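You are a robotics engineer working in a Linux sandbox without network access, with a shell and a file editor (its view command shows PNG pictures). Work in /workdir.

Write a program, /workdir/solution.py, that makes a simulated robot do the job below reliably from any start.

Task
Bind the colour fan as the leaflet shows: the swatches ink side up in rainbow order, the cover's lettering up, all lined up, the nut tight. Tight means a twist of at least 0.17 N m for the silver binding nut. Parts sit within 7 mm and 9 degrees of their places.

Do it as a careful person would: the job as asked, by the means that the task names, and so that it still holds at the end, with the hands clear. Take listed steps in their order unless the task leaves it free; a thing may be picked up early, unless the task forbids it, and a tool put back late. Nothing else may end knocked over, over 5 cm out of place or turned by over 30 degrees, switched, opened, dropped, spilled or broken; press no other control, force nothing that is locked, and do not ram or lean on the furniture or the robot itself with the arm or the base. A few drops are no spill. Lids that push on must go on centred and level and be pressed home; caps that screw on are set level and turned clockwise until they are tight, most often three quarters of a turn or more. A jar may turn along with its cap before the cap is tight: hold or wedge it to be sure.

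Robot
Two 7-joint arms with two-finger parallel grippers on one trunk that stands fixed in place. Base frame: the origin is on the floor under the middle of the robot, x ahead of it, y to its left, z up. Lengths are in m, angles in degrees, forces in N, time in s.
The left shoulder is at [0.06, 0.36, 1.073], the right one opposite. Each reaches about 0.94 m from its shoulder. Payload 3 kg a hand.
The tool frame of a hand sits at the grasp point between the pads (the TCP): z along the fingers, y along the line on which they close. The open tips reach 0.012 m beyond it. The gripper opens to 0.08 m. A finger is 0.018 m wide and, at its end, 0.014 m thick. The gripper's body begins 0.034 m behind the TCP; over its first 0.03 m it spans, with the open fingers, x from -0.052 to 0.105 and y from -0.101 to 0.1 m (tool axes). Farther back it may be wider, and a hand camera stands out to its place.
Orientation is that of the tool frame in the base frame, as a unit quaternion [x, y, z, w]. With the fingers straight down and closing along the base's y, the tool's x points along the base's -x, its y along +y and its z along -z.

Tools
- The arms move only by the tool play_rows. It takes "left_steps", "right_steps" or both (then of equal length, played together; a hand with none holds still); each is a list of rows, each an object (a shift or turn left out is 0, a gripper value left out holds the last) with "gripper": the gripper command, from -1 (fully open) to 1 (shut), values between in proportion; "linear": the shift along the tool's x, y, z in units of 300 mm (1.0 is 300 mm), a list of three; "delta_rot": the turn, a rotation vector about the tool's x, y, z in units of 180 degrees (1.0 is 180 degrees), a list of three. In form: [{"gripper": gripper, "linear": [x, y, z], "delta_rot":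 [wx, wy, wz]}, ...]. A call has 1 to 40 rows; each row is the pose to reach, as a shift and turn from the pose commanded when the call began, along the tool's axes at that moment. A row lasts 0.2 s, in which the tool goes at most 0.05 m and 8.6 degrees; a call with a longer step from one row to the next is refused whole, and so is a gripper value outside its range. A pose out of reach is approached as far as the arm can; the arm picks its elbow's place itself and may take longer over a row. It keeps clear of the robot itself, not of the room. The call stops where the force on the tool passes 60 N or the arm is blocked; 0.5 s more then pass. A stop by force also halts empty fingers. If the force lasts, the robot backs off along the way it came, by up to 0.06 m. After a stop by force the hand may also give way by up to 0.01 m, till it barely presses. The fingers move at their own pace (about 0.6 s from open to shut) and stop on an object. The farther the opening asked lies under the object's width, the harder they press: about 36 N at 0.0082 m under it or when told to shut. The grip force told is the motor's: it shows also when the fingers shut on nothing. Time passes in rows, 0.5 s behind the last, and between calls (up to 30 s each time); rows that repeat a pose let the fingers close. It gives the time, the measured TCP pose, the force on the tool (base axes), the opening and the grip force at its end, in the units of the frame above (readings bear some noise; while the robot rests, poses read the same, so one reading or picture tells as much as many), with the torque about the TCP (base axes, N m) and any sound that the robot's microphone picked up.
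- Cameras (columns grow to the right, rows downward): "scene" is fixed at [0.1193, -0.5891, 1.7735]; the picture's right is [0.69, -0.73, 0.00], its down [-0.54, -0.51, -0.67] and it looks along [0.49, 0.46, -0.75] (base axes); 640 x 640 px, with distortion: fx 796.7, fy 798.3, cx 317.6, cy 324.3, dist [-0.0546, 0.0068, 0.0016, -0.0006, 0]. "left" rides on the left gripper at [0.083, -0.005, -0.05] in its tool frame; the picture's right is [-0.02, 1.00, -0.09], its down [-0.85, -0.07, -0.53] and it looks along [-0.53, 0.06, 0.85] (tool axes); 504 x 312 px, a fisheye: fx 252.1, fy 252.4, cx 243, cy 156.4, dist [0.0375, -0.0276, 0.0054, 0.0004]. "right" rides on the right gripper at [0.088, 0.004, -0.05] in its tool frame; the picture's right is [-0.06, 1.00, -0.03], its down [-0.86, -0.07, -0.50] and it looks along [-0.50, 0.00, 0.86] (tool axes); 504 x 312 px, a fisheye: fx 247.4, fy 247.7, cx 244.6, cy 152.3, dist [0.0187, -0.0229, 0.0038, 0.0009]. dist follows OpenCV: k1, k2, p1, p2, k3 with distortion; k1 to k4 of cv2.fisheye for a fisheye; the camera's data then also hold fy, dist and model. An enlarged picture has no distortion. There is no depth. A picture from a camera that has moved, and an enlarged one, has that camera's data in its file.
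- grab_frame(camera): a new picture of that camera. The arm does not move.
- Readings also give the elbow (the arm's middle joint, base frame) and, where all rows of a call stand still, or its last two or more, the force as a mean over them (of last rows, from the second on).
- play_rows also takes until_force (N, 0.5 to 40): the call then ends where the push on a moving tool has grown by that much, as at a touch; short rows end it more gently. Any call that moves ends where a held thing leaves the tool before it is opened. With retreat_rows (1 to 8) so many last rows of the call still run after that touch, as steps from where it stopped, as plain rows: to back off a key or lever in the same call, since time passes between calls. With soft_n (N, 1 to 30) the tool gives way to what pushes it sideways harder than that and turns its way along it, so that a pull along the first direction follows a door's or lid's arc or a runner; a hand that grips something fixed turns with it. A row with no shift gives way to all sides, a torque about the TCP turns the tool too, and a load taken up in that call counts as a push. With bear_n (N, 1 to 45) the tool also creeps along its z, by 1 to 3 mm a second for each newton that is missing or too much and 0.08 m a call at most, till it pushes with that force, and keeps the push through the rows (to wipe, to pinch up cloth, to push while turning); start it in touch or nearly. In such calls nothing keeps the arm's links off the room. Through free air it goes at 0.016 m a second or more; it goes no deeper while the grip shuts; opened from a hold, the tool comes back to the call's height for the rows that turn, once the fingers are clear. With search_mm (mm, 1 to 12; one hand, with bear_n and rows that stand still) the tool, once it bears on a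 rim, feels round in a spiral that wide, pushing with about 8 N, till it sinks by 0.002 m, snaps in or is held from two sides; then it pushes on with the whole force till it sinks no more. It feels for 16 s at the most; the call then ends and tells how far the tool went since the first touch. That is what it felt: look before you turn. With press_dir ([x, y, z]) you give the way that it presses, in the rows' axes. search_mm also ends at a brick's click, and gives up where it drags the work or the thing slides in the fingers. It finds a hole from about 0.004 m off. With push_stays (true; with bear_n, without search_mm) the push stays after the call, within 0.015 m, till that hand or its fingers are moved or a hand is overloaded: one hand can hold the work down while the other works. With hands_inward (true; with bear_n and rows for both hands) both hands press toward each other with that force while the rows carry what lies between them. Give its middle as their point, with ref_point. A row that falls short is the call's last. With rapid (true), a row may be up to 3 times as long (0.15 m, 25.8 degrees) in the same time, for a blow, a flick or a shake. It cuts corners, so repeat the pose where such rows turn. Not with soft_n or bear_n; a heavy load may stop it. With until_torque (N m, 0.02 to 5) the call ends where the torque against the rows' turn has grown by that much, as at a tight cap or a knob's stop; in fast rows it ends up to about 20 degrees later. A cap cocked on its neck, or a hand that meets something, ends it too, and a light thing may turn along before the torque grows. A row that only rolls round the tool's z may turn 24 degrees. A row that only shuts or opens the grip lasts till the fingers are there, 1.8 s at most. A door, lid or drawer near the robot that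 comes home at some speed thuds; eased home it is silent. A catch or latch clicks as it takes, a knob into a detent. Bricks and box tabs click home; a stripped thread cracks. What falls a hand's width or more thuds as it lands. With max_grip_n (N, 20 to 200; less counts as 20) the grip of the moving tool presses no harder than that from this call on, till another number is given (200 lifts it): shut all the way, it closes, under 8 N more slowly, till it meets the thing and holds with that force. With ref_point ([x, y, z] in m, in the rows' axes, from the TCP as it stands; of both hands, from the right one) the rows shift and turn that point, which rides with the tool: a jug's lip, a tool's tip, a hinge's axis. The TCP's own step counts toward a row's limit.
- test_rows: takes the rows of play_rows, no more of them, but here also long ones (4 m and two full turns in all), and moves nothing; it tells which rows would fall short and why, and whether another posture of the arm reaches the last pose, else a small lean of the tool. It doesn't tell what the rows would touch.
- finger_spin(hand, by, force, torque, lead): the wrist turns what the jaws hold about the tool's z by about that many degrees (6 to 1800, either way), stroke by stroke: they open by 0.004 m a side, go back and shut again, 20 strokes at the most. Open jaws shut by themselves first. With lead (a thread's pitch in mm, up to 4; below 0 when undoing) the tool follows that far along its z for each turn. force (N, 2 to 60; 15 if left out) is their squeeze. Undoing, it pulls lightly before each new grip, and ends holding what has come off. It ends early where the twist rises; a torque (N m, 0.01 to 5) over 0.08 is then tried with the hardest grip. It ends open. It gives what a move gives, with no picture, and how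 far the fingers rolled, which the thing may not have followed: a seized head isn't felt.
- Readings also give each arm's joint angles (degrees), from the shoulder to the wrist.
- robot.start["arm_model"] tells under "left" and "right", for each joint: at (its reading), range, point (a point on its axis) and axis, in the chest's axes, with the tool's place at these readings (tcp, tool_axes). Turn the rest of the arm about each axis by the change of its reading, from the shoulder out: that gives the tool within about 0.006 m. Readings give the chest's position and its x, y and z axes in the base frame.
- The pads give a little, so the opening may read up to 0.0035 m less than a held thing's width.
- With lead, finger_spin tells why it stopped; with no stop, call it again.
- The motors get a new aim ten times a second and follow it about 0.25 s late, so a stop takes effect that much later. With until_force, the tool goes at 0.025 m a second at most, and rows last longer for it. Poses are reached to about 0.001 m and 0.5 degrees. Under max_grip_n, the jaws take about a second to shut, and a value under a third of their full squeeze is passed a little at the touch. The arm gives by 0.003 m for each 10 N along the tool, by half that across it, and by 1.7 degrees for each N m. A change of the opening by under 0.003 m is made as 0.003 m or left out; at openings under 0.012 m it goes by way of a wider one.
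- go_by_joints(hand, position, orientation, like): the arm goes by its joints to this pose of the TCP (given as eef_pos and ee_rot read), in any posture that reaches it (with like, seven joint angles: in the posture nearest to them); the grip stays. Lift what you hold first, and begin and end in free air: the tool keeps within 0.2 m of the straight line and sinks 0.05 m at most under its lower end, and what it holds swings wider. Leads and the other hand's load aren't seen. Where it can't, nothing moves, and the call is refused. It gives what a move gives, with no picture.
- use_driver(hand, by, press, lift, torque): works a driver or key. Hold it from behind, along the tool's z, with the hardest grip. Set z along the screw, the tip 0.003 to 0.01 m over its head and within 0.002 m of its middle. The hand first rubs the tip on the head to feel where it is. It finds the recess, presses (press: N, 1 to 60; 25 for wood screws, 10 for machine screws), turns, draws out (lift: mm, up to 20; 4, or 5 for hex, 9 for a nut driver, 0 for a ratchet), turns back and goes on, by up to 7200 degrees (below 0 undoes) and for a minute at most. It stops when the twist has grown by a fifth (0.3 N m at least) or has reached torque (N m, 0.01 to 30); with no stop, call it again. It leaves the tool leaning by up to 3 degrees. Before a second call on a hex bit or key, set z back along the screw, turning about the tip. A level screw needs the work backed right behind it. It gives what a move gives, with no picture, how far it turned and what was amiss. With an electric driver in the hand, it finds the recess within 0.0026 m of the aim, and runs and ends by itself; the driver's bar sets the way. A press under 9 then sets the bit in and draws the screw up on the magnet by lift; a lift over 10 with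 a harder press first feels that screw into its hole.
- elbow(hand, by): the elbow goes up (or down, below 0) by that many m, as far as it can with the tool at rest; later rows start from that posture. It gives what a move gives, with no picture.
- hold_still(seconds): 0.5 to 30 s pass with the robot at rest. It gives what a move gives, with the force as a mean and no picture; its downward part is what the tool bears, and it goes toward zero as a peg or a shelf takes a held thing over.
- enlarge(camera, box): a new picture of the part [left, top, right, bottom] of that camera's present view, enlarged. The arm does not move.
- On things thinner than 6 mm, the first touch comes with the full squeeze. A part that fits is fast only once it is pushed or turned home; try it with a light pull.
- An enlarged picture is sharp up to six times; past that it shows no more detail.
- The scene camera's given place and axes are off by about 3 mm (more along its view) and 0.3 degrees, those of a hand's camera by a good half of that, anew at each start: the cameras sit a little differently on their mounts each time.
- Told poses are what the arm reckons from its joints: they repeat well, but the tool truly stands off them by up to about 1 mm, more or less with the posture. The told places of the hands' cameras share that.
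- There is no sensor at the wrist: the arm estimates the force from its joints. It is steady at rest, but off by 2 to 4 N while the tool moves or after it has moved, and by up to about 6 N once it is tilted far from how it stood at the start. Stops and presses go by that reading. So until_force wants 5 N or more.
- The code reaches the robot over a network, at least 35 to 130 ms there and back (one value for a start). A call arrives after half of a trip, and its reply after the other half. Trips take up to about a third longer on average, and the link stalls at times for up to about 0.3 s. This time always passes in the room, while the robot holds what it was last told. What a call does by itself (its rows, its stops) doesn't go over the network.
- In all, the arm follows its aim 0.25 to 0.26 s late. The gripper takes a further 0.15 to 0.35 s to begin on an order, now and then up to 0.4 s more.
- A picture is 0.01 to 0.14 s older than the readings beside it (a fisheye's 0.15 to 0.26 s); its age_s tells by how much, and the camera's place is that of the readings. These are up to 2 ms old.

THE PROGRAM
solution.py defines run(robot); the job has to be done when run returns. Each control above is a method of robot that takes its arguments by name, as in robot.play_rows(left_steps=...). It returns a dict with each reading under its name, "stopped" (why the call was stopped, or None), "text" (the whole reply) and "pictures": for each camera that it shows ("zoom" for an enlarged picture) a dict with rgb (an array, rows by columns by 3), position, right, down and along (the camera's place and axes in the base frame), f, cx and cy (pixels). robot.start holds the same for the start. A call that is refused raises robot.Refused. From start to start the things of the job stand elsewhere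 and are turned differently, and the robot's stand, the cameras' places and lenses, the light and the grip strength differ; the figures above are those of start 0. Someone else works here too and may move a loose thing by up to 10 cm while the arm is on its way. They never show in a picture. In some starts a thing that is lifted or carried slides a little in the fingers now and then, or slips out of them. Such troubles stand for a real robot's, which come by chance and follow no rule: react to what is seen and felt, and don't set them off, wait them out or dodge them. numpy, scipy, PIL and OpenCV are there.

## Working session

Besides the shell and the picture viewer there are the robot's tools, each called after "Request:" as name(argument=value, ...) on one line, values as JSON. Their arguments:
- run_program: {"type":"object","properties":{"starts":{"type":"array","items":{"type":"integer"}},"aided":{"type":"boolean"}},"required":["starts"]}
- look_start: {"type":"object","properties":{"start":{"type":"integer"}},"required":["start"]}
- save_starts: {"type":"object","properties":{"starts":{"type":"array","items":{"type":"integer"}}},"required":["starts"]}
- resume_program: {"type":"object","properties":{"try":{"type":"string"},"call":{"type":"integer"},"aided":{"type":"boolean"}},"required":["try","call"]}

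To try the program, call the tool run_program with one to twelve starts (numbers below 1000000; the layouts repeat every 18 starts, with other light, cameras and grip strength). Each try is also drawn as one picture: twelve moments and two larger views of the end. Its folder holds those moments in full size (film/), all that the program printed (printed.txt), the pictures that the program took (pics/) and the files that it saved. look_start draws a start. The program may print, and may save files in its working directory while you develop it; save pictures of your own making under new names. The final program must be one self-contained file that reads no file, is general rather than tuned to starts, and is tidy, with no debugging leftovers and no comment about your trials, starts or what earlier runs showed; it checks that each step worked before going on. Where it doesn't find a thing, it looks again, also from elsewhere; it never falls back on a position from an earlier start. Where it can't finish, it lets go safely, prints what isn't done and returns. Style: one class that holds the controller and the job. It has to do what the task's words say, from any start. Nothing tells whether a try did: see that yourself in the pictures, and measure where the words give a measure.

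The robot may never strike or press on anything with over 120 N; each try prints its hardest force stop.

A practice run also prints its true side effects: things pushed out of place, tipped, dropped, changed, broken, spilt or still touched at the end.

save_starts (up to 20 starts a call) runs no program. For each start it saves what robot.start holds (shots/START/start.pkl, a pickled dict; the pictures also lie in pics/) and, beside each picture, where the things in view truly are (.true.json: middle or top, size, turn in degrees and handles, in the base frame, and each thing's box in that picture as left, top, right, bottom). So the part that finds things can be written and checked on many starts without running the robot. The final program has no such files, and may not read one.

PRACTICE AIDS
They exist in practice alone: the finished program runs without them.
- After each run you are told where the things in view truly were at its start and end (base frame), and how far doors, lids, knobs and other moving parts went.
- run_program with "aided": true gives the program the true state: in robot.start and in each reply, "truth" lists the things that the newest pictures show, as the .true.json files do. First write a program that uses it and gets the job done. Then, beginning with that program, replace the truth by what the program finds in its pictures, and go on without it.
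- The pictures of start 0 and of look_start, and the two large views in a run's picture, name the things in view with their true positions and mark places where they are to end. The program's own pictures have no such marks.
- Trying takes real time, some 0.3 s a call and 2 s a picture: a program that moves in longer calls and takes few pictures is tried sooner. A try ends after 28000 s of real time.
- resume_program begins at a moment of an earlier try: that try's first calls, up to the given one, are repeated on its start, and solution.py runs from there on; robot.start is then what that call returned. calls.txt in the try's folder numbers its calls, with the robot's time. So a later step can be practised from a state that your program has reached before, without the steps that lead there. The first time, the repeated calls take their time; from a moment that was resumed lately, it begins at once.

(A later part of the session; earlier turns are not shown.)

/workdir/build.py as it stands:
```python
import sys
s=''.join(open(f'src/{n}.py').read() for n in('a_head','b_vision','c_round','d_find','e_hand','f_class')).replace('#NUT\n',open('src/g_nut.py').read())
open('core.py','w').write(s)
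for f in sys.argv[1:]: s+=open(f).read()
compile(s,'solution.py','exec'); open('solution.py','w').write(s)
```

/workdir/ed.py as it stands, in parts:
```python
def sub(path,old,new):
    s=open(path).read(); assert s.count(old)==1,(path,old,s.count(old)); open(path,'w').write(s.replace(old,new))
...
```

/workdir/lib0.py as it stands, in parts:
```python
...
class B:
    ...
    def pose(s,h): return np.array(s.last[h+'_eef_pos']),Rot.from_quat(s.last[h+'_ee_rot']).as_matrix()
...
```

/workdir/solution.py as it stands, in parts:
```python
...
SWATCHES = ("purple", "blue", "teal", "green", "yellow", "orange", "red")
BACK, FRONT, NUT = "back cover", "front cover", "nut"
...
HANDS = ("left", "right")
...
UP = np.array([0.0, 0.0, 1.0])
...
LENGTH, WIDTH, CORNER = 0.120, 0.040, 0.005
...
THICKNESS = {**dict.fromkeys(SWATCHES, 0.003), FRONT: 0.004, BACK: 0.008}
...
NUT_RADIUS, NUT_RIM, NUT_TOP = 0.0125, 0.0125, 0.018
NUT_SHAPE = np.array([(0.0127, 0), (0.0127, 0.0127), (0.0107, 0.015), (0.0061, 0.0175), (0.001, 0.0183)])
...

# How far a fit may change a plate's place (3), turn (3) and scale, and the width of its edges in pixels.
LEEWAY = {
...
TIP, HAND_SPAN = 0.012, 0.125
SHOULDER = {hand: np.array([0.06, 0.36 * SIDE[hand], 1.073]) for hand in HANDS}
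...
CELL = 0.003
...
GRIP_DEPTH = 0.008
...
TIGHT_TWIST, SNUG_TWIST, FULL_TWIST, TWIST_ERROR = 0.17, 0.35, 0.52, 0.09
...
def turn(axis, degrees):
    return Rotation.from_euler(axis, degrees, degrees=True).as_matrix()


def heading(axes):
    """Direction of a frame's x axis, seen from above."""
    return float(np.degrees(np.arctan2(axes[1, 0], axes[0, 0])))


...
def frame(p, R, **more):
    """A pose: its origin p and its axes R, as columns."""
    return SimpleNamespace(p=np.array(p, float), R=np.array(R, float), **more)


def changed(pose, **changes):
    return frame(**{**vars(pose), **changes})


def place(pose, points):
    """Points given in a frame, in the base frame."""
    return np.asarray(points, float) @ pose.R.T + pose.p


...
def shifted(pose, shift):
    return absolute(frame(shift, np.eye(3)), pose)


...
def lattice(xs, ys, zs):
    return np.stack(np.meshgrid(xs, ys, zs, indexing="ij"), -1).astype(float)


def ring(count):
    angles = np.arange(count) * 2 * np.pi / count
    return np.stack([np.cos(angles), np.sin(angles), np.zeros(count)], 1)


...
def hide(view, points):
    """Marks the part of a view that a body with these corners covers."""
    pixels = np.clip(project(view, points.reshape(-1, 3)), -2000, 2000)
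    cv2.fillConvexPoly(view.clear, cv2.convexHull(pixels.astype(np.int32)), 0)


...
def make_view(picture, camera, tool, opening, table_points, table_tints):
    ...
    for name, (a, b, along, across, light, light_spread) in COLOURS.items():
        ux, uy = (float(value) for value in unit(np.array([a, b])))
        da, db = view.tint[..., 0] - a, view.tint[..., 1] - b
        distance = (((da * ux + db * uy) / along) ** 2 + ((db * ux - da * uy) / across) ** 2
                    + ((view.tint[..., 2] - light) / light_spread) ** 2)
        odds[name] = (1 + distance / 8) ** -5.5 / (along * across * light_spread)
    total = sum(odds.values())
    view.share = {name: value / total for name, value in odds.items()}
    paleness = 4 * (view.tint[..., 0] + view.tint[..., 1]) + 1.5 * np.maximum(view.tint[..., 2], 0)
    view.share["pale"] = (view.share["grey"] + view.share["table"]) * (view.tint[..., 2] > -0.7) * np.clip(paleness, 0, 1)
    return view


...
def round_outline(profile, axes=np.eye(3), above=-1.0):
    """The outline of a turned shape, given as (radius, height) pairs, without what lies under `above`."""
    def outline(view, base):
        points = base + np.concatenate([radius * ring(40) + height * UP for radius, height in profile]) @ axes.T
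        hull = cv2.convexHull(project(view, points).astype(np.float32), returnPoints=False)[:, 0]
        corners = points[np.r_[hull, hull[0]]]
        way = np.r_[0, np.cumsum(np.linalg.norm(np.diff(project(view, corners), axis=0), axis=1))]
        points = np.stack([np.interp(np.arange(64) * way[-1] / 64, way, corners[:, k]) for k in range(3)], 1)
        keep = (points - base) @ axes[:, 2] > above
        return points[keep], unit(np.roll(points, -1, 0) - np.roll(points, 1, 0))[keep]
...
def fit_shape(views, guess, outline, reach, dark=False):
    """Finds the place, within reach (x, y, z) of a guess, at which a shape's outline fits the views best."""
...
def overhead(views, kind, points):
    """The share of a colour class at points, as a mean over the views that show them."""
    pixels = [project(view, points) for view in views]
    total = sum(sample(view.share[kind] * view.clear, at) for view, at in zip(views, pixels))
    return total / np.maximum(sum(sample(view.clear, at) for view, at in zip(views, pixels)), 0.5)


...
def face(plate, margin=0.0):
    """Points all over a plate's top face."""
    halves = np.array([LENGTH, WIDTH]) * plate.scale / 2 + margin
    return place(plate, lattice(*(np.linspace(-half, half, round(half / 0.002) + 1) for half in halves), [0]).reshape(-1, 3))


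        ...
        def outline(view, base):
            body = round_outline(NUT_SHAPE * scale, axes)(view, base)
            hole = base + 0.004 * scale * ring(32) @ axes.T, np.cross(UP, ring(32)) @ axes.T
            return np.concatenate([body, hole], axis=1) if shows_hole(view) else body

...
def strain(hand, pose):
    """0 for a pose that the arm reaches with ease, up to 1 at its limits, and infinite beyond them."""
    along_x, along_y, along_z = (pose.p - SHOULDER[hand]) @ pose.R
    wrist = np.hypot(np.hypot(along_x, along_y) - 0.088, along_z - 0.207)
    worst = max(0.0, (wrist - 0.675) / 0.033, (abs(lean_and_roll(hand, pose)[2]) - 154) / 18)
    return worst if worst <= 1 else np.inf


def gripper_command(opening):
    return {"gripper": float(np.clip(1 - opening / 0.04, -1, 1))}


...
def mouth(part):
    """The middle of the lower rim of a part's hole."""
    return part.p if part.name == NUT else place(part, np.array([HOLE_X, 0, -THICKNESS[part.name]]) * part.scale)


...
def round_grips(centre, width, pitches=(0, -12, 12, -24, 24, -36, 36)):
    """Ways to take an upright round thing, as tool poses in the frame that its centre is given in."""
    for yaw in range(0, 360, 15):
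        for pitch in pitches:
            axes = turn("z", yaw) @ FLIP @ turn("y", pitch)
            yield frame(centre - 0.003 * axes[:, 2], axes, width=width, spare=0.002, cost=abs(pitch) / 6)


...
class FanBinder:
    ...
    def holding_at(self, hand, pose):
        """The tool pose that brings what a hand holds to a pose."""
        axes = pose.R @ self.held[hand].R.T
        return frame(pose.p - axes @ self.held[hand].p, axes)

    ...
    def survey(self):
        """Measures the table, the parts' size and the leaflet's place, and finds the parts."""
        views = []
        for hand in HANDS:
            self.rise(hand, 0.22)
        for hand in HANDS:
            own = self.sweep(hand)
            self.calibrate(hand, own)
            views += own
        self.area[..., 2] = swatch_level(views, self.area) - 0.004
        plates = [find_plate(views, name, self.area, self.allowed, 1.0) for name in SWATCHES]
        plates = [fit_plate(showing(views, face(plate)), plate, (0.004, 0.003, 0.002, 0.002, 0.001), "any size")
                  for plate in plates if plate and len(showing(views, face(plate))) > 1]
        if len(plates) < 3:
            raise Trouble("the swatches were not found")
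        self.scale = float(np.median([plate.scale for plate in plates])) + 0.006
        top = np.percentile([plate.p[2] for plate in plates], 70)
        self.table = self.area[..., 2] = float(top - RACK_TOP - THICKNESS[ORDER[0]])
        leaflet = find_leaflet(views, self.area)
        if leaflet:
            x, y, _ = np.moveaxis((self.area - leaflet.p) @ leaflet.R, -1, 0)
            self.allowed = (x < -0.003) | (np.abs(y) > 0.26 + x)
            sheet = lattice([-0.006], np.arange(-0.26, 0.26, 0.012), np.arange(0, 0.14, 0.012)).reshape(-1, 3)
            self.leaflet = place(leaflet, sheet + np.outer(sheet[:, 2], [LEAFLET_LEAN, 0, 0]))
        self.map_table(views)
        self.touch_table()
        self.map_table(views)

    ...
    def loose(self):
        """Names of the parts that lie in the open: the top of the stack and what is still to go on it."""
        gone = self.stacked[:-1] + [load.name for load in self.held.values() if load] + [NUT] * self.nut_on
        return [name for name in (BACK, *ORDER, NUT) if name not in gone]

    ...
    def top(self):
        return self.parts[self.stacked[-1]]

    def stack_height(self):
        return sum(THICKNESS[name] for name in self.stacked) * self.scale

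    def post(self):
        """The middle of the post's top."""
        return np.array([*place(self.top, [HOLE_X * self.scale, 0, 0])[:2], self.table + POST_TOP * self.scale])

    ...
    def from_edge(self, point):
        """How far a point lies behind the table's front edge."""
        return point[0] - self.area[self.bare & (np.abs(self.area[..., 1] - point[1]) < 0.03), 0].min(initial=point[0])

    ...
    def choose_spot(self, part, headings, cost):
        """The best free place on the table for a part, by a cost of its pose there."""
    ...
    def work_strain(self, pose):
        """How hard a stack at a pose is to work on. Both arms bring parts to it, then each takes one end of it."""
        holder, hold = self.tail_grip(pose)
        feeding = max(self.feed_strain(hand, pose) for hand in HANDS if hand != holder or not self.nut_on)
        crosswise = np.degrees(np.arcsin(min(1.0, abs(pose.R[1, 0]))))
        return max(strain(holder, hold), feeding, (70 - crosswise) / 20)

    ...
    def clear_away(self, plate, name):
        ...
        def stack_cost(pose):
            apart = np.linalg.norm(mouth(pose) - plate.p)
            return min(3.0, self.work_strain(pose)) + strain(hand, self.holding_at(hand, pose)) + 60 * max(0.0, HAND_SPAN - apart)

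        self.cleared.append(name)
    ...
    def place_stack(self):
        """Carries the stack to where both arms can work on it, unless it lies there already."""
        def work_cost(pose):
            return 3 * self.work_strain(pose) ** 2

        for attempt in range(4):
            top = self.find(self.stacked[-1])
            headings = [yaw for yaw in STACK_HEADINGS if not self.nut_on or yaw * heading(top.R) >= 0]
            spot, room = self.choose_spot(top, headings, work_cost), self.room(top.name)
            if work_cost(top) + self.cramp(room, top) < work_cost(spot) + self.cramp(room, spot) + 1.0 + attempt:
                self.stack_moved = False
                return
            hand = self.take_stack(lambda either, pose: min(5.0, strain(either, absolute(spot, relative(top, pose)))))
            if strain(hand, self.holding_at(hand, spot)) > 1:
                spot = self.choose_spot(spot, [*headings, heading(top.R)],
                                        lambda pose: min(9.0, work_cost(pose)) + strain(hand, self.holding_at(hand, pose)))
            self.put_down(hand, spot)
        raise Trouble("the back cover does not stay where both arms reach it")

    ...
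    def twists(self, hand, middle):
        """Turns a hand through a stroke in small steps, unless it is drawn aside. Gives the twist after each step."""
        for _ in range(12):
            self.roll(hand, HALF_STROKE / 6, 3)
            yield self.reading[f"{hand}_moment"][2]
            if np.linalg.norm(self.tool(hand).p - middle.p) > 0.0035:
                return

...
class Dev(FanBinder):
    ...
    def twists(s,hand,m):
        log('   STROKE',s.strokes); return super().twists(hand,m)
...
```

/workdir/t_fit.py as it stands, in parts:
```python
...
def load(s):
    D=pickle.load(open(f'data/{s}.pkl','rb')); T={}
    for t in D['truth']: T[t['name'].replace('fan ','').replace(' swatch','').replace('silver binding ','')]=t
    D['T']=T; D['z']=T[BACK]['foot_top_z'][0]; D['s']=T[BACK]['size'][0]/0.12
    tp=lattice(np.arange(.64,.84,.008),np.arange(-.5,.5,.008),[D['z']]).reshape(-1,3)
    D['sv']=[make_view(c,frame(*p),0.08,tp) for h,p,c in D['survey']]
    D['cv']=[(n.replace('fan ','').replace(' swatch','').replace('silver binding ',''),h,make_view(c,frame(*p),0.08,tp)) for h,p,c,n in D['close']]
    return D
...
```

```bash
cd /workdir && cat src/g_nut.py; cat rep.sh dg.sh lg.sh x_drop.py
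```

```text
    def pinch(self, hand, pose):
        """Shuts the open fingers on the sides of the stack."""
        self.feel(hand, pose, 0.004)
        if self.tool(hand).p[2] > pose.p[2] + 0.004 or abs(self.jaws(hand, 0.025) - WIDTH * self.scale) > 0.004:
            raise Trouble("the plates could not be lined up")

    def side_poses(self):
        """Poses for pinching the foot of the stack."""
        return [self.on_fan(self.top, [along, 0, TIP + 0.0025 + pitch / 10000], axes @ turn("y", -pitch))
                for along in np.arange(-0.04, 0.011, 0.01) for axes, pitch in ((FLIP, 0), (DOWN, 0), (DOWN, 14))]

    def line_up(self, poses, extra=lambda hand, pose: 0, posture=None):
        """Pinches the stack near the post, where its plates stand out least, and keeps hold of it. Gives the hand."""
        stack = frame([*self.top.p[:2], self.table], np.eye(3), name="stack")
        grips = [frame(pose.p - stack.p, pose.R, width=width, spare=0.001,
                       cost=40 * np.linalg.norm(pose.p - self.post()) + 150 * (0.07 - width))
                 for pose in poses for width in np.linspace(WIDTH * self.scale + 0.002, 0.07, 7)]
        grip = self.choose_grip(stack, grips, (0.003,), extra)
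        if grip is None:
            raise Trouble("there is no room beside the stack")
        hand, pose = grip.hand, absolute(stack, grip)
        self.jaws(hand, grip.opening)
        if posture:
            self.travel(hand, shifted(pose, 0.11 * UP))
            self.set_posture(hand, posture)
        self.travel(hand, shifted(pose, (self.stack_height() + 0.005) * UP))
        self.fanned = True
        for height in (0, self.stack_height() - 0.019) if self.stack_height() > 0.02 else ():
            self.pinch(hand, shifted(pose, height * UP))
            self.jaws(hand, grip.opening)
        self.pinch(hand, pose)
        self.skew, self.fanned = 0.0, False
        return hand

    def square(self):
        """Lines the plates up."""
        self.line_up(self.side_poses())
        self.let_go()

    # Binding

    def find_dropped_nut(self):
        """Looks at the nut from all sides, since it may have fallen over or onto something."""
        for _ in range(3):
            around, views = self.parts[NUT].p, []
            for aside in (0, 90, 180, 270):
                with suppress(Trouble):
                    views.append(self.look_at(around, aside))
            cells = self.cells_around(around, 0.08)
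            nut = views and find_fallen_nut(views, self.area[cells], self.allowed[cells], self.scale)
            if nut and nut.support > 0.18:
                self.parts[NUT] = nut
                nut.p[2] = max(nut.p[2], self.table)
                if np.linalg.norm((nut.p - around)[:2]) < 0.04:
                    return nut
            else:
                self.find(NUT)
        return self.find(NUT)

    def nut_grip(self, nut, grips, extra=lambda hand, pose: 0):
        grip = self.choose_grip(nut, grips, (0.008, 0.004, 0.002), extra)
        if grip is None:
            raise Trouble("the fingers cannot get at the nut")
        return grip

    def right_nut(self, nut):
        """Stands a fallen nut on its base: from its top by way of the other hand, from its side by setting it down tipped."""
        middle = changed(nut, p=place(nut, NUT_RIM / 2 * UP), R=turn("z", heading(nut.R[:, ::-1])))
        width, upside_down = 2 * NUT_RADIUS * self.scale, nut.R[2, 2] < -0.5
        if upside_down:
            grips = round_grips(0 * UP, width, (0,))
        else:
            grips = [changed(grip, cost=4 - grip.cost, spare=0.007) for grip in round_grips(0 * UP, width, (0, -12, -24))
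                     if abs(heading(grip.R)) < 1]
        grip = self.nut_grip(middle, grips)
        hand = self.reach_for(middle, grip)
        self.grasp(middle, grip)
        if upside_down:
            self.put_down(self.turn_over(hand))
        else:
            spot = shifted(self.choose_spot(middle, [0], self.spot_strain), 0.015 * UP)
            tipped = self.nut_grip(spot, round_grips(0 * UP, width, (40,)), lambda either, pose: -pose.R[0, 2] if either == hand else np.inf)
            self.put_down(hand, absolute(absolute(spot, tipped), self.held[hand]))

    def fetch_nut(self):
        """Takes the nut, after standing it up if need be. Gives the hand."""
        for _ in range(5):
            nut = self.find_dropped_nut() if NUT in self.handled else self.find(NUT)
            if nut.R[2, 2] > 0.5:
                grips = [changed(grip, cost=grip.cost + 600 * higher) for higher in (0, 0.004)
                         for grip in round_grips((0.0115 + higher) * UP, 2 * NUT_RADIUS * self.scale)]
                hand = self.take(nut, self.nut_grip(nut, grips))
                self.check_load(hand)
                if can_thread(self.held[hand]):
                    return hand
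                self.put_down(hand)
            else:
                self.right_nut(nut)
        raise Trouble("no good hold on the nut was found")

    def touch_cover(self, hand):
        """Sets the nut in hand on the front cover for a moment, which tells how deep it sits in the fingers."""
        above = self.aim[hand]
        if self.feel(hand, shifted(above, -0.032 * UP), 0.002):
            self.stack_moved = True
            raise Trouble("the front cover was not felt")
        view, load = self.check_load(hand), self.held[hand]
        load.p = relative(view.tool, at_level(view, absolute(view.tool, load), self.top.p[2])).p
        self.move(hand, above, 0.008)

    def seat(self, hand):
        """Presses the nut in hand onto the post, feeling for the thread if it stays on the post's top again."""
        for attempt in range(5):
            post = self.locate_post(hand)
            post[2] = self.top.p[2] + (POST_TOP - FAN_HEIGHT) * self.scale
            self.touch_cover(hand)
            self.aim_at_post(hand, post)
            self.feel(hand, shifted(self.aim[hand], -0.012 * UP), 0.001)
            for search in ({}, {"search_mm": 3})[:attempt + 1]:
                self.move(hand, self.aim[hand], settle=3, bear_n=8, **search)
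                sunk = post[2] - absolute(self.tool(hand), self.held[hand]).p[2]
                if sunk > 0.008:
                    break
                if sunk > 0.0016:
                    return
            if self.fan_comes_along(hand):
                self.feel(hand, shifted(self.aim[hand], -0.02 * UP), 0.002)
                return
        raise Trouble("the nut did not go onto the post")

    def fan_comes_along(self, hand):
        """Lifts the nut a little and looks whether the fan hangs on it."""
        self.move(hand, shifted(self.aim[hand], 0.014 * UP), 0.004, until_force=20)
        view = self.check_load(hand)
        covers = [fit_plate([view], shifted(self.top, lift * UP)) for lift in (0.0, 0.012)]
        return mouth(max(covers, key=lambda cover: cover.closeness))[2] > mouth(self.top)[2] + 0.006

    def nut_is_on(self):
        """Finds the stack and looks whether the nut is on its post."""
        hole = place(self.find(self.top.name), [HOLE_X * self.scale, 0, 0])
        nut = fit_shape([self.last_view], hole + 0.005 * UP, round_outline(NUT_SHAPE * self.scale), (0.0016, 0.0016, 0.0072))
        dome = overhead([self.last_view], "pale", nut.p + (NUT_RIM * UP + 0.006 * ring(12)) * self.scale).mean()
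        self.nut_on = bool(nut.support > 0.2 and dome > 0.2)
        return self.nut_on

    def roll(self, hand, degrees, step=23.5, regrip=False, **options):
        """Turns a hand about its own axis, clockwise as seen from above. Tells whether a twist stopped it."""
        count = max(1, int(np.ceil(abs(degrees) / step)))
        rows = [{"delta_rot": [0, 0, float(degrees) * k / count / 180]} for k in range(1, count + 1)]
        if regrip:
            rows = [gripper_command(2 * NUT_RADIUS * self.scale + 0.009), *rows, rows[-1], {**rows[-1], **gripper_command(0.012)}]
        stopped = self.call("play_rows", **{f"{hand}_steps": rows}, **options)["stopped"]
        self.aim[hand] = self.tool(hand)
        if stopped and "torque" not in stopped and "left the tool" not in stopped:
            raise Trouble(f"the {hand} hand was held up")
        return bool(stopped)

    def twists(self, hand, middle):
        """Turns a hand through a stroke in small steps, unless it is drawn aside. Gives the twist after each step."""
        for _ in range(12):
            self.roll(hand, HALF_STROKE / 6, 3)
            yield self.reading[f"{hand}_moment"][2]
            if np.linalg.norm(self.tool(hand).p - middle.p) > 0.0035:
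                return

    def screw(self, hand, middle):
        """Runs the nut down in quick strokes, then tightens it in slow ones until many readings show enough twist."""
        self.roll(hand, -HALF_STROKE)
        idle, felt, slowly, tight = np.mean(list(self.twists(hand, middle))), [], False, False
        for _ in range(55):
            back = wrap(heading(self.tool(hand).R) - heading(middle.R)) - HALF_STROKE
            self.roll(hand, back, regrip=True, max_grip_n=NUT_GRIP if slowly else 200)
            if abs(self.opening(hand) - 2 * NUT_RADIUS * self.scale) > 0.004:
                raise Trouble("the fingers missed the nut")
            if slowly:
                for twist in self.twists(hand, middle):
                    felt.append(twist - idle)
                    tight = feels_tight(felt)
                    if tight:
                        break
                slowly = max(np.mean(felt[-3:]), np.mean(felt[-12:])) > TWIST_ERROR
            else:
                slowly = self.roll(hand, 2 * HALF_STROKE, 18, until_torque=SNUG_TWIST)
                slowly |= self.reading[f"{hand}_moment"][2] - idle > TIGHT_TWIST + TWIST_ERROR
            self.strokes += 1
            slowly |= self.strokes > QUICK_STROKES
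            if tight or np.linalg.norm(self.tool(hand).p - middle.p) > 0.002:
                self.jaws(hand, 2 * NUT_RADIUS * self.scale + 0.012)
                self.move(hand, middle)
            if tight:
                return
        raise Trouble("the nut does not get tight")

    def sight_cover(self, hand, middle):
        """Looks at the front cover from over the nut."""
        self.move(hand, shifted(middle, 0.045 * UP), settle=1)
        return self.settle([self.look(hand)], self.top)

    def nut_gap(self, hand, middle):
        """Feels with shut fingers how far over the front cover the nut sits."""
        self.jaws(hand, 0.0)
        self.move(hand, shifted(middle, 0.028 * UP), 0.01)
        self.feel(hand, shifted(middle, 0.008 * UP), 0.002)
        return self.tool(hand).p[2] - TIP - self.table - (FAN_HEIGHT + NUT_TOP) * self.scale

    def tighten(self):
        """One hand lines the fan up and holds it while the other turns the nut."""
        holder, hold = self.tail_grip(self.top)
        hand = OTHER[holder]
        self.line_up([hold], lambda either, pose: 0 if either == holder else np.inf, HOLD_JOINTS)
        middle = self.on_fan(self.top, [HOLE_X * self.scale, 0, FAN_HEIGHT * self.scale + TIP + 0.004], FLIP)
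        self.jaws(hand, 2 * NUT_RADIUS * self.scale + 0.018)
        cover = self.sight_cover(hand, middle)
        if cover.support > 0.4:
            middle.p[:2] = place(cover, [HOLE_X * self.scale, 0, 0])[:2]
        self.move(hand, shifted(middle, 0.03 * UP), 0.01)
        if not self.feel(hand, middle, 0.004):
            raise Trouble("the fingers did not get beside the nut")
        self.screw(hand, middle)
        cover = self.sight_cover(hand, middle)
        if cover.support > 0.4 and abs(cover.R[:, 0] @ self.tool(holder).R[:, 1]) > np.sin(np.radians(4)):
            raise Trouble("the front cover turned along with the nut")
        if not -0.005 < self.nut_gap(hand, middle) < 0.0025:
            raise Trouble("the nut does not sit on the front cover")
        self.park(hand)
        if self.from_edge(self.top.p) < 0.036:
            self.slide_inward(holder)
        self.let_go()

    def slide_inward(self, hand):
        """Slides the fan that a hand grips away from the table's edge, where there is room."""
        def cost(way):
            cramp = sum(self.cramp(room, shifted(self.top, part * way)) for part in (0.25, 0.5, 0.75, 1))
            return cramp - 400 * min(0.05, self.from_edge(self.top.p + way)) + strain(hand, shifted(self.aim[hand], way))

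        room = self.room(self.top.name)
        ways = np.concatenate([length * ring(24) for length in (0, 0.02, 0.05, 0.08)])
        self.move(hand, shifted(self.aim[hand], min(ways, key=cost)), 0.004, until_force=15)

    def bind(self):
        """Puts the nut on the post and tightens it on the lined-up plates."""
        if not self.nut_is_on():
            self.prepare_stack()
            hand = self.fetch_nut()
            self.seat(hand)
            self.release(hand)
            if not self.nut_is_on():
                raise Trouble("the nut did not stay on the post")
        self.place_stack()
        self.prepare_stack()
        self.tighten()

for d in runs/$1_start*; do echo "== $d"; head -1 $d/printed.txt | cut -c1-100; grep -E "SURVEY|^TRUE|TROUBLE|^END|CRASH|SOUND|Error|PUSH|clings -> True|CLEAR_AWAY|TURN_OVER|SQUARE|PRESS_DOWN|nut_gap|SHORT|SUNK|comes_along|SAVED [0-9]* red" $d/log.txt | sed "s/\['back cover.*'\(.*\)'\]/\1/; s/{'left.*}//; s/\(\.[0-9]\{4\}\)[0-9]*/\1/g; s/^ *//" | cut -c1-110 | head -${2:-16} | tr '\n' '|'; echo " putdowns $(grep -c PUT_DOWN $d/log.txt) sights $(grep -c 'sight_post' $d/log.txt)"; done
# dg.sh RUNDIR PATTERN N : digest of events from the first line matching PATTERN
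awk "/$2/{f=1} f" runs/$1/log.txt | grep -E "find.* ->|choose|TROUBLE|PUSH|CLEAR_|PUT_|ADD_|DROP|TURN_|SOUND|GAVE|clearing|SQUARE|BIND|TIGHTEN" | sed 's/^ *//; s/ mis=[0-9.e-]*//; s/\(PUSH\|CLEAR_AWAY\) <[^>]*>/\1/; s/\([0-9]\)\.[0-9]\([] ]\)/\1\2/g; s/play_rows.*SOUND/SOUND/' | cut -c1-120 | head -${3:-30}
# lg.sh RUNDIR FROM TO : compact log between two calls
sed -n "/#$2 /,/#$3 /p" runs/$1/log.txt | sed 's/play_rows //; s/ Mz[^ ]*//; s/stopped in row \([0-9]*\) ([a-z ]*): the/STOP\1/; s/^ *//' | cut -c1-${4:-135}

def run(robot):
    d=Dev(robot); Dev.t0=1e6; rng=np.random.default_rng(int(1e4*robot.start['pictures']['left']['f']))
    try:
        d.survey(); d.save(); d.persist(d.place_stack)
        def drop(name):
            d.prepare_stack(); h=d.fetch(name); a=d.aim[h]
            b=d.over_post(h,d.post(),0.012+0.02*rng.random(),0,np.copysign(0.042,d.top.R[0,1]))
            f=rng.choice([rng.uniform(0,.7),rng.uniform(.7,1.15)])
            goal=frame(a.p+f*(b.p-a.p),turn('z',lean_and_roll(h,a)[1]*(1-f)+f*lean_and_roll(h,b)[1])@DOWN)
            goal.p[2]=max(goal.p[2],d.table+0.07)
            if strain(h,goal)<1: d.travel(h,goal)
            L=d.held[h]; d.held[h]=None; d.jaws(h,L.width+0.008); t=d.tool(h); log('DROP',name,round(f,2))
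            d.parts[name]=absolute(shifted(t,(d.table+0.012-t.p[2])*UP),L); d.rise(h)
        for name in ORDER:
            Dev.troubles=-3
            d.persist(drop,name)
            if d.persist(d.add_plate,name): log('GAVE UP',name); break
    except Exception: log('CRASH',traceback.format_exc())
    log('END',d.reading['clock'],d.stacked)
```

```bash
cd /workdir && cp -r src src_v5 && python3 build.py && awk 'length>120' solution.py | wc -l && awk 'length>130' solution.py | wc -l && awk 'length>120{print FILENAME":"FNR": "length": "$0}' src/*.py | cut -c1-200; python3 - <<'E'
import re,ast
s=open('solution.py').read()
t=ast.parse(s)
names=set()
for n in ast.walk(t):
    if isinstance(n,(ast.FunctionDef,)): names.add(n.name)
for n in t.body:
    if isinstance(n,ast.Assign):
        for x in ast.walk(n.targets[0]):
            if isinstance(x,ast.Name): names.add(x.id)
for a in set(re.findall(r'self\.(\w+)',s)): names.add(a)
print([n for n in names if len(re.findall(r'\b'+n+r'\b',s))<2])
E
python3 -m pyflakes solution.py 2>&1 | head; cat ed.py
```

```text
41
4
src/b_vision.py:113: 124:         hide(view, place(tool, lattice([-0.011, 0.011], side * (opening / 2 + np.array([-0.002, 0.016])), [-0.008, 0.014])))
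src/b_vision.py:114: 124:         hide(view, place(tool, lattice([-0.013, 0.013], side * (opening / 2 + np.array([0.005, 0.027])), [-0.036, -0.005])))
src/b_vision.py:137: 122:     view.share["pale"] = (view.share["grey"] + view.share["table"]) * (view.tint[..., 2] > -0.7) * np.clip(paleness, 0, 1)
src/b_vision.py:168: 122:     """Where a colour ends near points of an outline; within a short reach any sharp edge will do, as glare hides colours.
src/b_vision.py:234: 127:         slack = np.concatenate([np.full(len(outline), max(0.7, 0.3 * reach * view.focal[0] / np.linalg.norm(plate.p - view.p)))
src/b_vision.py:241: 124:             change = -np.linalg.solve((slopes.T * weights) @ slopes + np.diag(leeway ** -2.0), slopes.T @ (weights * start))
src/d_find.py:12: 123:     colours = [view.tint[..., :2] * (view.clear * sum(view.share[name] for name in SWATCHES))[..., None] for view in views]
src/d_find.py:24: 125:     return place(plate, lattice(*(np.linspace(-half, half, round(half / 0.002) + 1) for half in halves), [0]).reshape(-1, 3))
src/d_find.py:105: 121:         return sum(overhead(views, kind, place(end, thread * end.scale)).mean() for kind in ("yellow", "orange", "wood"))
src/d_find.py:120: 121:     rims = [overhead(views, "pale", spots[:, None] + (size * NUT_RADIUS * ring(32) + NUT_RIM * UP) @ nut.R.T * nut.scale)
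src/e_hand.py:9: 126:     """A tool's lean as a rotation vector, its turn about the vertical, and that turn from the middle of the wrist's range."""
src/e_hand.py:31: 126:     for half_width, inner, outer, reach in ((0.009, 0, 0.0145, TIP), (0.011, 0, 0.021, -0.006), (0.012, 0.01, 0.027, -0.015)):
src/e_hand.py:58: 122:     """Whether twist readings show a tight nut: by a clear stop, or by enough twist that lasts over more than a stroke."""
src/e_hand.py:60: 121:     return twists[-1] > FULL_TWIST or (np.sum(earlier > TIGHT_TWIST + TWIST_ERROR) >= 5 and np.mean(later) > TWIST_ERROR)
src/e_hand.py:71: 132:                 grip = frame([along, 0, -GRIP_DEPTH] - TIP * axes[:, 2], axes, width=WIDTH * plate.scale, spare=GRIP_DEPTH - 0.0012)
src/e_hand.py:89: 129:     """For a part that is held upside down: its pose the right way up, and the other hand's, both in the holding hand's frame."""
src/e_hand.py:101: 126:     edges = [([side * LENGTH / 2, 0, 0], -side * plate.R[:, 0], length) for side in (-1, 1) for length in (0.024, 0.05, 0.08)]
src/e_hand.py:104: 125:         edges += [([along, side * WIDTH / 2, 0], -side * plate.R[:, 1], 0.035) for along in np.arange(-0.045, 0.046, 0.0075)]
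src/e_hand.py:121: 126:                     yield frame(place(plate, [along, 0, height + 0.001]), turn("z", yaw) @ FLIP @ turn("y", pitch), width=0.0,
src/f_class.py:231: 126:         """Fits a plate that lies level, its top at a height over the table. Its misfit tells if its size then looks wrong."""
src/f_class.py:291: 128:         hands = sorted((hand for hand in HANDS if not self.held[hand]), key=lambda hand: np.linalg.norm(point - SHOULDER[hand]))
src/f_class.py:308: 122:         """Looks at a part from close by, from several sides if in doubt; searches the table if it is not where it was."""
src/f_class.py:361: 138:             effort, hand = min((strain(hand, pose) + extra(hand, pose) + np.linalg.norm(pose.p - SHOULDER[hand]), hand) for hand in HANDS)
src/f_class.py:379: 122:         others = [face(self.parts[name]) for name in self.loose() if name in self.parts and name not in (plate.name, NUT)]
src/f_class.py:393: 123:         to_obstacle, to_edge = (cv2.distanceTransform(mask, cv2.DIST_L2, 5) * CELL for mask in (free, np.uint8(self.bare)))
src/f_class.py:398: 124:         needs = np.array([(0, 0.05)] if pose.name == NUT else [(-0.045, 0.05), (-0.02, 0.055), (0.01, 0.05), (0.045, 0.04)])
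src/f_class.py:405: 137:         height = 0.0 if part.name == NUT else self.stack_height() if part.name == self.stacked[-1] else THICKNESS[part.name] * self.scale
src/f_class.py:407: 123:                  for axes in (turn("z", yaw) for yaw in headings) for point in self.area[::3, ::3][room[::3, ::3] > 0.035]]
src/f_class.py:437: 123:         """The hand that holds the fan by its free end while the nut is turned, and its pose, leaning away from the nut."""
src/f_class.py:575: 125:         """A cost for carrying off a plate's neighbour: by how well that can be taken, and then the plate taken or pushed."""
src/f_class.py:589: 130:             return min(3.0, self.work_strain(pose)) + strain(hand, self.holding_at(hand, pose)) + 60 * max(0.0, HAND_SPAN - apart)
src/f_class.py:606: 124:         """Shifts a plate or carries off what is in the way of it, if that costs less than a limit. Tells whether it did."""
src/f_class.py:639: 123:         """Takes a plate so that it can go on the post, by way of making room or of a free spot of the table if need be."""
src/f_class.py:688: 123:                                         lambda pose: min(9.0, work_cost(pose)) + strain(hand, self.holding_at(hand, pose)))
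src/f_class.py:693: 122:         """The tool pose that holds a part lined up with the stack, its hole's lower rim over or beside the post's top."""
src/g_nut.py:67: 126:         """Stands a fallen nut on its base: from its top by way of the other hand, from its side by setting it down tipped."""
src/g_nut.py:73: 121:             grips = [changed(grip, cost=4 - grip.cost, spare=0.007) for grip in round_grips(0 * UP, width, (0, -12, -24))
src/g_nut.py:82: 141:             tipped = self.nut_grip(spot, round_grips(0 * UP, width, (40,)), lambda either, pose: -pose.R[0, 2] if either == hand else np.inf)
src/g_nut.py:141: 125:         nut = fit_shape([self.last_view], hole + 0.005 * UP, round_outline(NUT_SHAPE * self.scale), (0.0016, 0.0016, 0.0072))
src/g_nut.py:151: 130:             rows = [gripper_command(2 * NUT_RADIUS * self.scale + 0.009), *rows, rows[-1], {**rows[-1], **gripper_command(0.012)}]
src/g_nut.py:234: 121:             return cramp - 400 * min(0.05, self.from_edge(self.top.p + way)) + strain(hand, shifted(self.aim[hand], way))
['__init__']
python3.13: No module named pyflakes
def sub(path,old,new):
    s=open(path).read(); assert s.count(old)==1,(path,old,s.count(old)); open(path,'w').write(s.replace(old,new))
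def between(path,a,b,new):
    s=open(path).read(); i=s.index(a); j=s.index(b,i+1); open(path,'w').write(s[:i]+new+s[j:])
A,B,C,D,E,F,G=('src/'+n+'.py' for n in('a_head','b_vision','c_round','d_find','e_hand','f_class','g_nut'))
```

```bash
cd /workdir && diff -rq src src_v5; cat > tidy.py <<'E'
from ed import *
sub(B,'''        hide(view, place(tool, lattice([-0.011, 0.011], side * (opening / 2 + np.array([-0.002, 0.016])), [-0.008, 0.014])))
        hide(view, place(tool, lattice([-0.013, 0.013], side * (opening / 2 + np.array([0.005, 0.027])), [-0.036, -0.005])))
''','''        for half, across, along in ((0.011, (-0.002, 0.016), (-0.008, 0.014)),
                                    (0.013, (0.005, 0.027), (-0.036, -0.005))):
            hide(view, place(tool, lattice([-half, half], side * (opening / 2 + np.array(across)), along)))
''')
sub(B,'''    paleness = 4 * (view.tint[..., 0] + view.tint[..., 1]) + 1.5 * np.maximum(view.tint[..., 2], 0)
    view.share["pale"] = (view.share["grey"] + view.share["table"]) * (view.tint[..., 2] > -0.7) * np.clip(paleness, 0, 1)
''','''    paleness = np.clip(4 * (view.tint[..., 0] + view.tint[..., 1]) + 1.5 * np.maximum(view.tint[..., 2], 0), 0, 1)
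    view.share["pale"] = (view.share["grey"] + view.share["table"]) * (view.tint[..., 2] > -0.7) * paleness
''')
sub(B,'''"""Where a colour ends near points of an outline; within a short reach any sharp edge will do, as glare hides colours.

''','''"""Where a colour ends near points of an outline.

    Within a short reach any sharp edge will do, as glare hides colours.
''')
sub(B,'''        slack = np.concatenate([np.full(len(outline), max(0.7, 0.3 * reach * view.focal[0] / np.linalg.norm(plate.p - view.p)))
                                for view in views])
''','''        slack = np.repeat([max(0.7, 0.3 * reach * view.focal[0] / np.linalg.norm(plate.p - view.p)) for view in views],
                          len(outline))
''')
sub(B,'''            change = -np.linalg.solve((slopes.T * weights) @ slopes + np.diag(leeway ** -2.0), slopes.T @ (weights * start))
''','''            stiffness = (slopes.T * weights) @ slopes + np.diag(leeway ** -2.0)
            change = -np.linalg.solve(stiffness, slopes.T @ (weights * start))
''')
sub(D,'''sum(view.share[name] for name in SWATCHES))[..., None] for view in views]''','''sum(view.share[name] for name in SWATCHES))[..., None]
               for view in views]''')
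sub(D,'''    return place(plate, lattice(*(np.linspace(-half, half, round(half / 0.002) + 1) for half in halves), [0]).reshape(-1, 3))''',
'''    xs, ys = (np.linspace(-half, half, round(half / 0.002) + 1) for half in halves)
    return place(plate, lattice(xs, ys, [0]).reshape(-1, 3))''')
sub(D,'''        return sum(overhead(views, kind, place(end, thread * end.scale)).mean() for kind in ("yellow", "orange", "wood"))''',
'''        points = place(end, thread * end.scale)
        return sum(overhead(views, kind, points).mean() for kind in ("yellow", "orange", "wood"))''')
sub(D,'''    rims = [overhead(views, "pale", spots[:, None] + (size * NUT_RADIUS * ring(32) + NUT_RIM * UP) @ nut.R.T * nut.scale)
            for size in (0.75, 0.88, 1.02, 1.15)]
''','''    circles = [(size * NUT_RADIUS * ring(32) + NUT_RIM * UP) @ nut.R.T * nut.scale for size in (0.75, 0.88, 1.02, 1.15)]
    rims = [overhead(views, "pale", spots[:, None] + circle) for circle in circles]
''')
sub(E,'''"""A tool's lean as a rotation vector, its turn about the vertical, and that turn from the middle of the wrist's range."""''',
'''"""A tool's lean as a rotation vector, its turn about the vertical, and that turn from the wrist's mid-range."""''')
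sub(E,'''    for half_width, inner, outer, reach in ((0.009, 0, 0.0145, TIP), (0.011, 0, 0.021, -0.006), (0.012, 0.01, 0.027, -0.015)):
''','''    finger = (0.009, 0, 0.0145, TIP), (0.011, 0, 0.021, -0.006), (0.012, 0.01, 0.027, -0.015)
    for half_width, inner, outer, reach in finger:
''')
sub(E,'''"""Whether twist readings show a tight nut: by a clear stop, or by enough twist that lasts over more than a stroke."""''',
'''"""Whether twist readings show a tight nut: by a clear stop, or by enough twist over more than a stroke."""''')
sub(E,'''    return twists[-1] > FULL_TWIST or (np.sum(earlier > TIGHT_TWIST + TWIST_ERROR) >= 5 and np.mean(later) > TWIST_ERROR)''',
'''    lasting = np.sum(earlier > TIGHT_TWIST + TWIST_ERROR) >= 5 and np.mean(later) > TWIST_ERROR
    return twists[-1] > FULL_TWIST or lasting''')
sub(E,'''axes, width=WIDTH * plate.scale, spare=GRIP_DEPTH - 0.0012)
                direct''','''axes,
                             width=WIDTH * plate.scale, spare=GRIP_DEPTH - 0.0012)
                direct''')
sub(E,'''"""For a part that is held upside down: its pose the right way up, and the other hand's, both in the holding hand's frame."""''',
'''"""For a part held upside down: its pose the right way up and the other hand's, in the holding hand's frame."""''')
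sub(E,'''-side * plate.R[:, 0], length) for side in (-1, 1) for length''','''-side * plate.R[:, 0], length)
             for side in (-1, 1) for length''')
sub(E,'''0.035) for along in np.arange''','''0.035)
                  for along in np.arange''')
sub(E,'''turn("y", pitch), width=0.0,
                                spare=0.001, way=way, cost=''','''turn("y", pitch),
                                width=0.0, spare=0.001, way=way,
                                cost=''')
sub(F,'''"""Fits a plate that lies level, its top at a height over the table. Its misfit tells if its size then looks wrong."""''',
'''"""Fits a level plate with its top at a height over the table. Its misfit tells if its size looks wrong."""''')
sub(F,'''if not self.held[hand]), key=lambda hand: np.linalg.norm(point''','''if not self.held[hand]),
                       key=lambda hand: np.linalg.norm(point''')
sub(F,'''from several sides if in doubt; searches the table if it is not where it was."""''','''from several sides if in doubt; searches the table if it has gone."""''')
sub(F,'''np.linalg.norm(pose.p - SHOULDER[hand]), hand) for hand in HANDS)''','''np.linalg.norm(pose.p - SHOULDER[hand]), hand)
                               for hand in HANDS)''')
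sub(F,'''        others = [face(self.parts[name]) for name in self.loose() if name in self.parts and name not in (plate.name, NUT)]
        others = np.concatenate([np.zeros((0, 3)), *others])
''','''        names = [name for name in self.loose() if name in self.parts and name not in (plate.name, NUT)]
        others = np.concatenate([np.zeros((0, 3)), *(face(self.parts[name]) for name in names)])
''')
sub(F,'''* CELL for mask in (free''','''* CELL
                                for mask in (free''')
sub(F,'''        needs = np.array([(0, 0.05)] if pose.name == NUT else [(-0.045, 0.05), (-0.02, 0.055), (0.01, 0.05), (0.045, 0.04)])
''','''        along_plate = [(-0.045, 0.05), (-0.02, 0.055), (0.01, 0.05), (0.045, 0.04)]
        needs = np.array([(0, 0.05)] if pose.name == NUT else along_plate)
''')
sub(F,'''        height = 0.0 if part.name == NUT else self.stack_height() if part.name == self.stacked[-1] else THICKNESS[part.name] * self.scale
''','''        height = self.stack_height() if part.name == self.stacked[-1] else THICKNESS.get(part.name, 0) * self.scale
''')
sub(F,'''for yaw in headings) for point in''','''for yaw in headings)
                 for point in''')
sub(F,'''"""The hand that holds the fan by its free end while the nut is turned, and its pose, leaning away from the nut."""''',
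'''"""The hand that holds the fan's free end while the nut is turned, and its pose, leaning away from the nut."""''')
sub(F,'''by how well that can be taken, and then the plate taken or pushed."""''','''by how well that can be taken, and then the plate itself."""''')
sub(F,'''            apart = np.linalg.norm(mouth(pose) - plate.p)
            return min(3.0, self.work_strain(pose)) + strain(hand, self.holding_at(hand, pose)) + 60 * max(0.0, HAND_SPAN - apart)
''','''            too_near = max(0.0, HAND_SPAN - np.linalg.norm(mouth(pose) - plate.p))
            return min(3.0, self.work_strain(pose)) + strain(hand, self.holding_at(hand, pose)) + 60 * too_near
''')
sub(F,'''"""Shifts a plate or carries off what is in the way of it, if that costs less than a limit. Tells whether it did."""''',
'''"""Shifts a plate or carries off what is in its way, if that costs less than a limit. Tells whether it did."""''')
sub(F,'''"""Takes a plate so that it can go on the post, by way of making room or of a free spot of the table if need be."""''',
'''"""Takes a plate so that it can go on the post, making room or setting it down for a new grip if need be."""''')
sub(F,'''                spot = self.choose_spot(spot, [*headings, heading(top.R)],
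                                        lambda pose: min(9.0, work_cost(pose)) + strain(hand, self.holding_at(hand, pose)))
''','''                spot = self.choose_spot(spot, [*headings, heading(top.R)], relay_cost)
''')
sub(F,'''            return 3 * self.work_strain(pose) ** 2

''','''            return 3 * self.work_strain(pose) ** 2

        def relay_cost(pose):
            return min(9.0, work_cost(pose)) + strain(hand, self.holding_at(hand, pose))

''')
sub(F,'''its hole's lower rim over or beside the post's top."""''','''its hole's mouth over or beside the post."""''')
sub(F,'''for plate in plates])) + 0.006
''','''for plate in plates])) + OUTLINE_SHRINK
''')
sub(A,'''# How far a fit may change''','''# A plate's outline looks smaller in a picture by this part of its size.
OUTLINE_SHRINK = 0.006
# How far a fit may change''')
sub(G,'''from its top by way of the other hand, from its side by setting it down tipped."""''','''from its top by way of the other hand, from its side by tipping it."""''')
sub(G,'''            grips = [changed(grip, cost=4 - grip.cost, spare=0.007) for grip in round_grips(0 * UP, width, (0, -12, -24))
                     if abs''','''            grips = [changed(grip, cost=4 - grip.cost, spare=0.007)
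                     for grip in round_grips(0 * UP, width, (0, -12, -24)) if abs''')
sub(G,'''(40,)), lambda either''','''(40,)),
                                   lambda either''')
sub(G,'''        nut = fit_shape([self.last_view], hole + 0.005 * UP, round_outline(NUT_SHAPE * self.scale), (0.0016, 0.0016, 0.0072))
''','''        outline = round_outline(NUT_SHAPE * self.scale)
        nut = fit_shape([self.last_view], hole + 0.005 * UP, outline, (0.0016, 0.0016, 0.0072))
''')
sub(G,'''            rows = [gripper_command(2 * NUT_RADIUS * self.scale + 0.009), *rows, rows[-1], {**rows[-1], **gripper_command(0.012)}]
''','''            opened, shut = gripper_command(2 * NUT_RADIUS * self.scale + 0.009), gripper_command(0.012)
            rows = [opened, *rows, rows[-1], {**rows[-1], **shut}]
''')
sub(G,'''            return cramp - 400 * min(0.05, self.from_edge(self.top.p + way)) + strain(hand, shifted(self.aim[hand], way))''',
'''            inward = min(0.05, self.from_edge(self.top.p + way))
            return cramp - 400 * inward + strain(hand, shifted(self.aim[hand], way))''')
E
python3 tidy.py && python3 build.py && awk 'length>120{print FNR": "length": "$0}' solution.py; grep -n -B2 -A1 '^def \|^class ' solution.py | awk 'BEGIN{RS="--\n"} {n=split($0,a,"\n"); if (a[1] !~ /^[0-9]+-$/ || a[2] !~ /^[0-9]+-$/) print}' | head -30; python3 -c "import solution"; wc -l solution.py
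```

```text
1828 solution.py
```

```bash
cd /workdir && ls shots | wc -l && ls shots/3 shots/3/pics && python3 - <<'E'
import json,glob,collections
c=collections.Counter(); n=0
for f in glob.glob('shots/*/pics/*scene.true.json'):
    d=json.load(open(f)); n+=1
    things=d if isinstance(d,list) else d.get('things',d)
    for t in things:
        c[t['name'],round(t.get('tilt',-1)/10)*10]+=1
print(n); 
for k in sorted(c): print(k,c[k])
print(things[0])
E
cat mont.py
```

```text
38
shots/3:
pics
start.pkl

shots/3/pics:
000_left.json
000_left.png
000_left.true.json
000_right.json
000_right.png
000_right.true.json
000_scene.json
000_scene.png
000_scene.true.json
38
('blue swatch', 0) 28
('blue swatch', 10) 10
('colour fan leaflet', 0) 4
('drying rack', 0) 64
('fan back cover', 0) 38
('fan front cover', 0) 30
('fan front cover', 10) 2
('fan front cover', 20) 3
('fan front cover', 30) 3
('green swatch', 0) 34
('green swatch', 10) 4
('orange swatch', 0) 29
('orange swatch', 10) 7
('orange swatch', 30) 2
('purple swatch', 0) 36
('purple swatch', 10) 2
('red swatch', 0) 33
('red swatch', 10) 5
('silver binding nut', 0) 38
('teal swatch', 0) 32
('teal swatch', 10) 6
('yellow swatch', 0) 34
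('yellow swatch', 10) 4
{'name': 'fan back cover', 'centre': [0.77, -0.087, 0.767], 'size': [0.124, 0.041, 0.046], 'yaw': 62.0, 'tilt': 0, 'foot_top_z': [0.744, 0.791], 'box': [267, 312, 337, 373]}
import sys,cv2,numpy as np
def mont(ims,cols=3,size=504,labels=None):
    out=[]
    for i,im in enumerate(ims):
        s=size/max(im.shape[:2]); im=cv2.resize(im,None,fx=s,fy=s,interpolation=cv2.INTER_AREA if s<1 else cv2.INTER_CUBIC)
        if im.ndim==2: im=np.dstack([im]*3)
        c=np.zeros((size,size,3),np.uint8); c[:im.shape[0],:im.shape[1]]=im[:size,:size]
        if labels: cv2.putText(c,str(labels[i]),(4,14),0,0.45,(0,0,0),3); cv2.putText(c,str(labels[i]),(4,14),0,0.45,(0,255,255),1)
        out.append(c)
    while len(out)%cols: out.append(np.zeros((size,size,3),np.uint8))
    return np.vstack([np.hstack(out[i:i+cols]) for i in range(0,len(out),cols)])
if __name__=='__main__':
    cols,size=int(sys.argv[1]),int(sys.argv[2]); fs=sys.argv[3:]
    cv2.imwrite('view/m.png',mont([cv2.imread(f) for f in fs],cols,size,[f.split('/')[-1] for f in fs]))
```

Request:
save_starts(starts=[7001,7002,7003,7004,7005,7006,7007,7008,7009,7010,7011,7012,7013,7014,7015,7016,7017,7018,7019,7020])

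```text
shots/7001: start.pkl, pics/000_scene.true.json, pics/000_right.true.json, pics/000_left.true.json
shots/7002: start.pkl, pics/000_scene.true.json, pics/000_right.true.json, pics/000_left.true.json
shots/7003: start.pkl, pics/000_scene.true.json, pics/000_right.true.json, pics/000_left.true.json
shots/7004: start.pkl, pics/000_scene.true.json, pics/000_right.true.json, pics/000_left.true.json
shots/7005: start.pkl, pics/000_scene.true.json, pics/000_right.true.json, pics/000_left.true.json
shots/7006: start.pkl, pics/000_scene.true.json, pics/000_right.true.json, pics/000_left.true.json
shots/7007: start.pkl, pics/000_scene.true.json, pics/000_right.true.json, pics/000_left.true.json
shots/7008: start.pkl, pics/000_scene.true.json, pics/000_right.true.json, pics/000_left.true.json
shots/7009: start.pkl, pics/000_scene.true.json, pics/000_right.true.json, pics/000_left.true.json
shots/7010: start.pkl, pics/000_scene.true.json, pics/000_right.true.json, pics/000_left.true.json
shots/7011: start.pkl, pics/000_scene.true.json, pics/000_right.true.json, pics/000_left.true.json
shots/7012: start.pkl, pics/000_scene.true.json, pics/000_right.true.json, pics/000_left.true.json
shots/7013: start.pkl, pics/000_scene.true.json, pics/000_right.true.json, pics/000_left.true.json
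shots/7014: start.pkl, pics/000_scene.true.json, pics/000_right.true.json, pics/000_left.true.json
shots/7015: start.pkl, pics/000_scene.true.json, pics/000_right.true.json, pics/000_left.true.json
shots/7016: start.pkl, pics/000_scene.true.json, pics/000_right.true.json, pics/000_left.true.json
shots/7017: start.pkl, pics/000_scene.true.json, pics/000_right.true.json, pics/000_left.true.json
shots/7018: start.pkl, pics/000_scene.true.json, pics/000_right.true.json, pics/000_left.true.json
shots/7019: start.pkl, pics/000_scene.true.json, pics/000_right.true.json, pics/000_left.true.json
shots/7020: start.pkl, pics/000_scene.true.json, pics/000_right.true.json, pics/000_left.true.json
```

```bash
cd /workdir && python3 - <<'E'
import json,glob,collections
c=collections.Counter()
for f in glob.glob('shots/70??/pics/*scene.true.json'):
    d=json.load(open(f))
    for t in (d if isinstance(d,list) else d.get('things',d)):
        c[t['name'],t['tilt']>45]+=1
print(c)
E
python3 mont.py 2 640 shots/7001/pics/000_scene.png shots/7002/pics/000_scene.png
```

```text
Counter({('drying rack', False): 36, ('fan back cover', False): 20, ('purple swatch', False): 20, ('blue swatch', False): 20, ('teal swatch', False): 20, ('green swatch', False): 20, ('yellow swatch', False): 20, ('orange swatch', False): 20, ('red swatch', False): 20, ('fan front cover', False): 20, ('silver binding nut', False): 20, ('colour fan leaflet', False): 2})
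```

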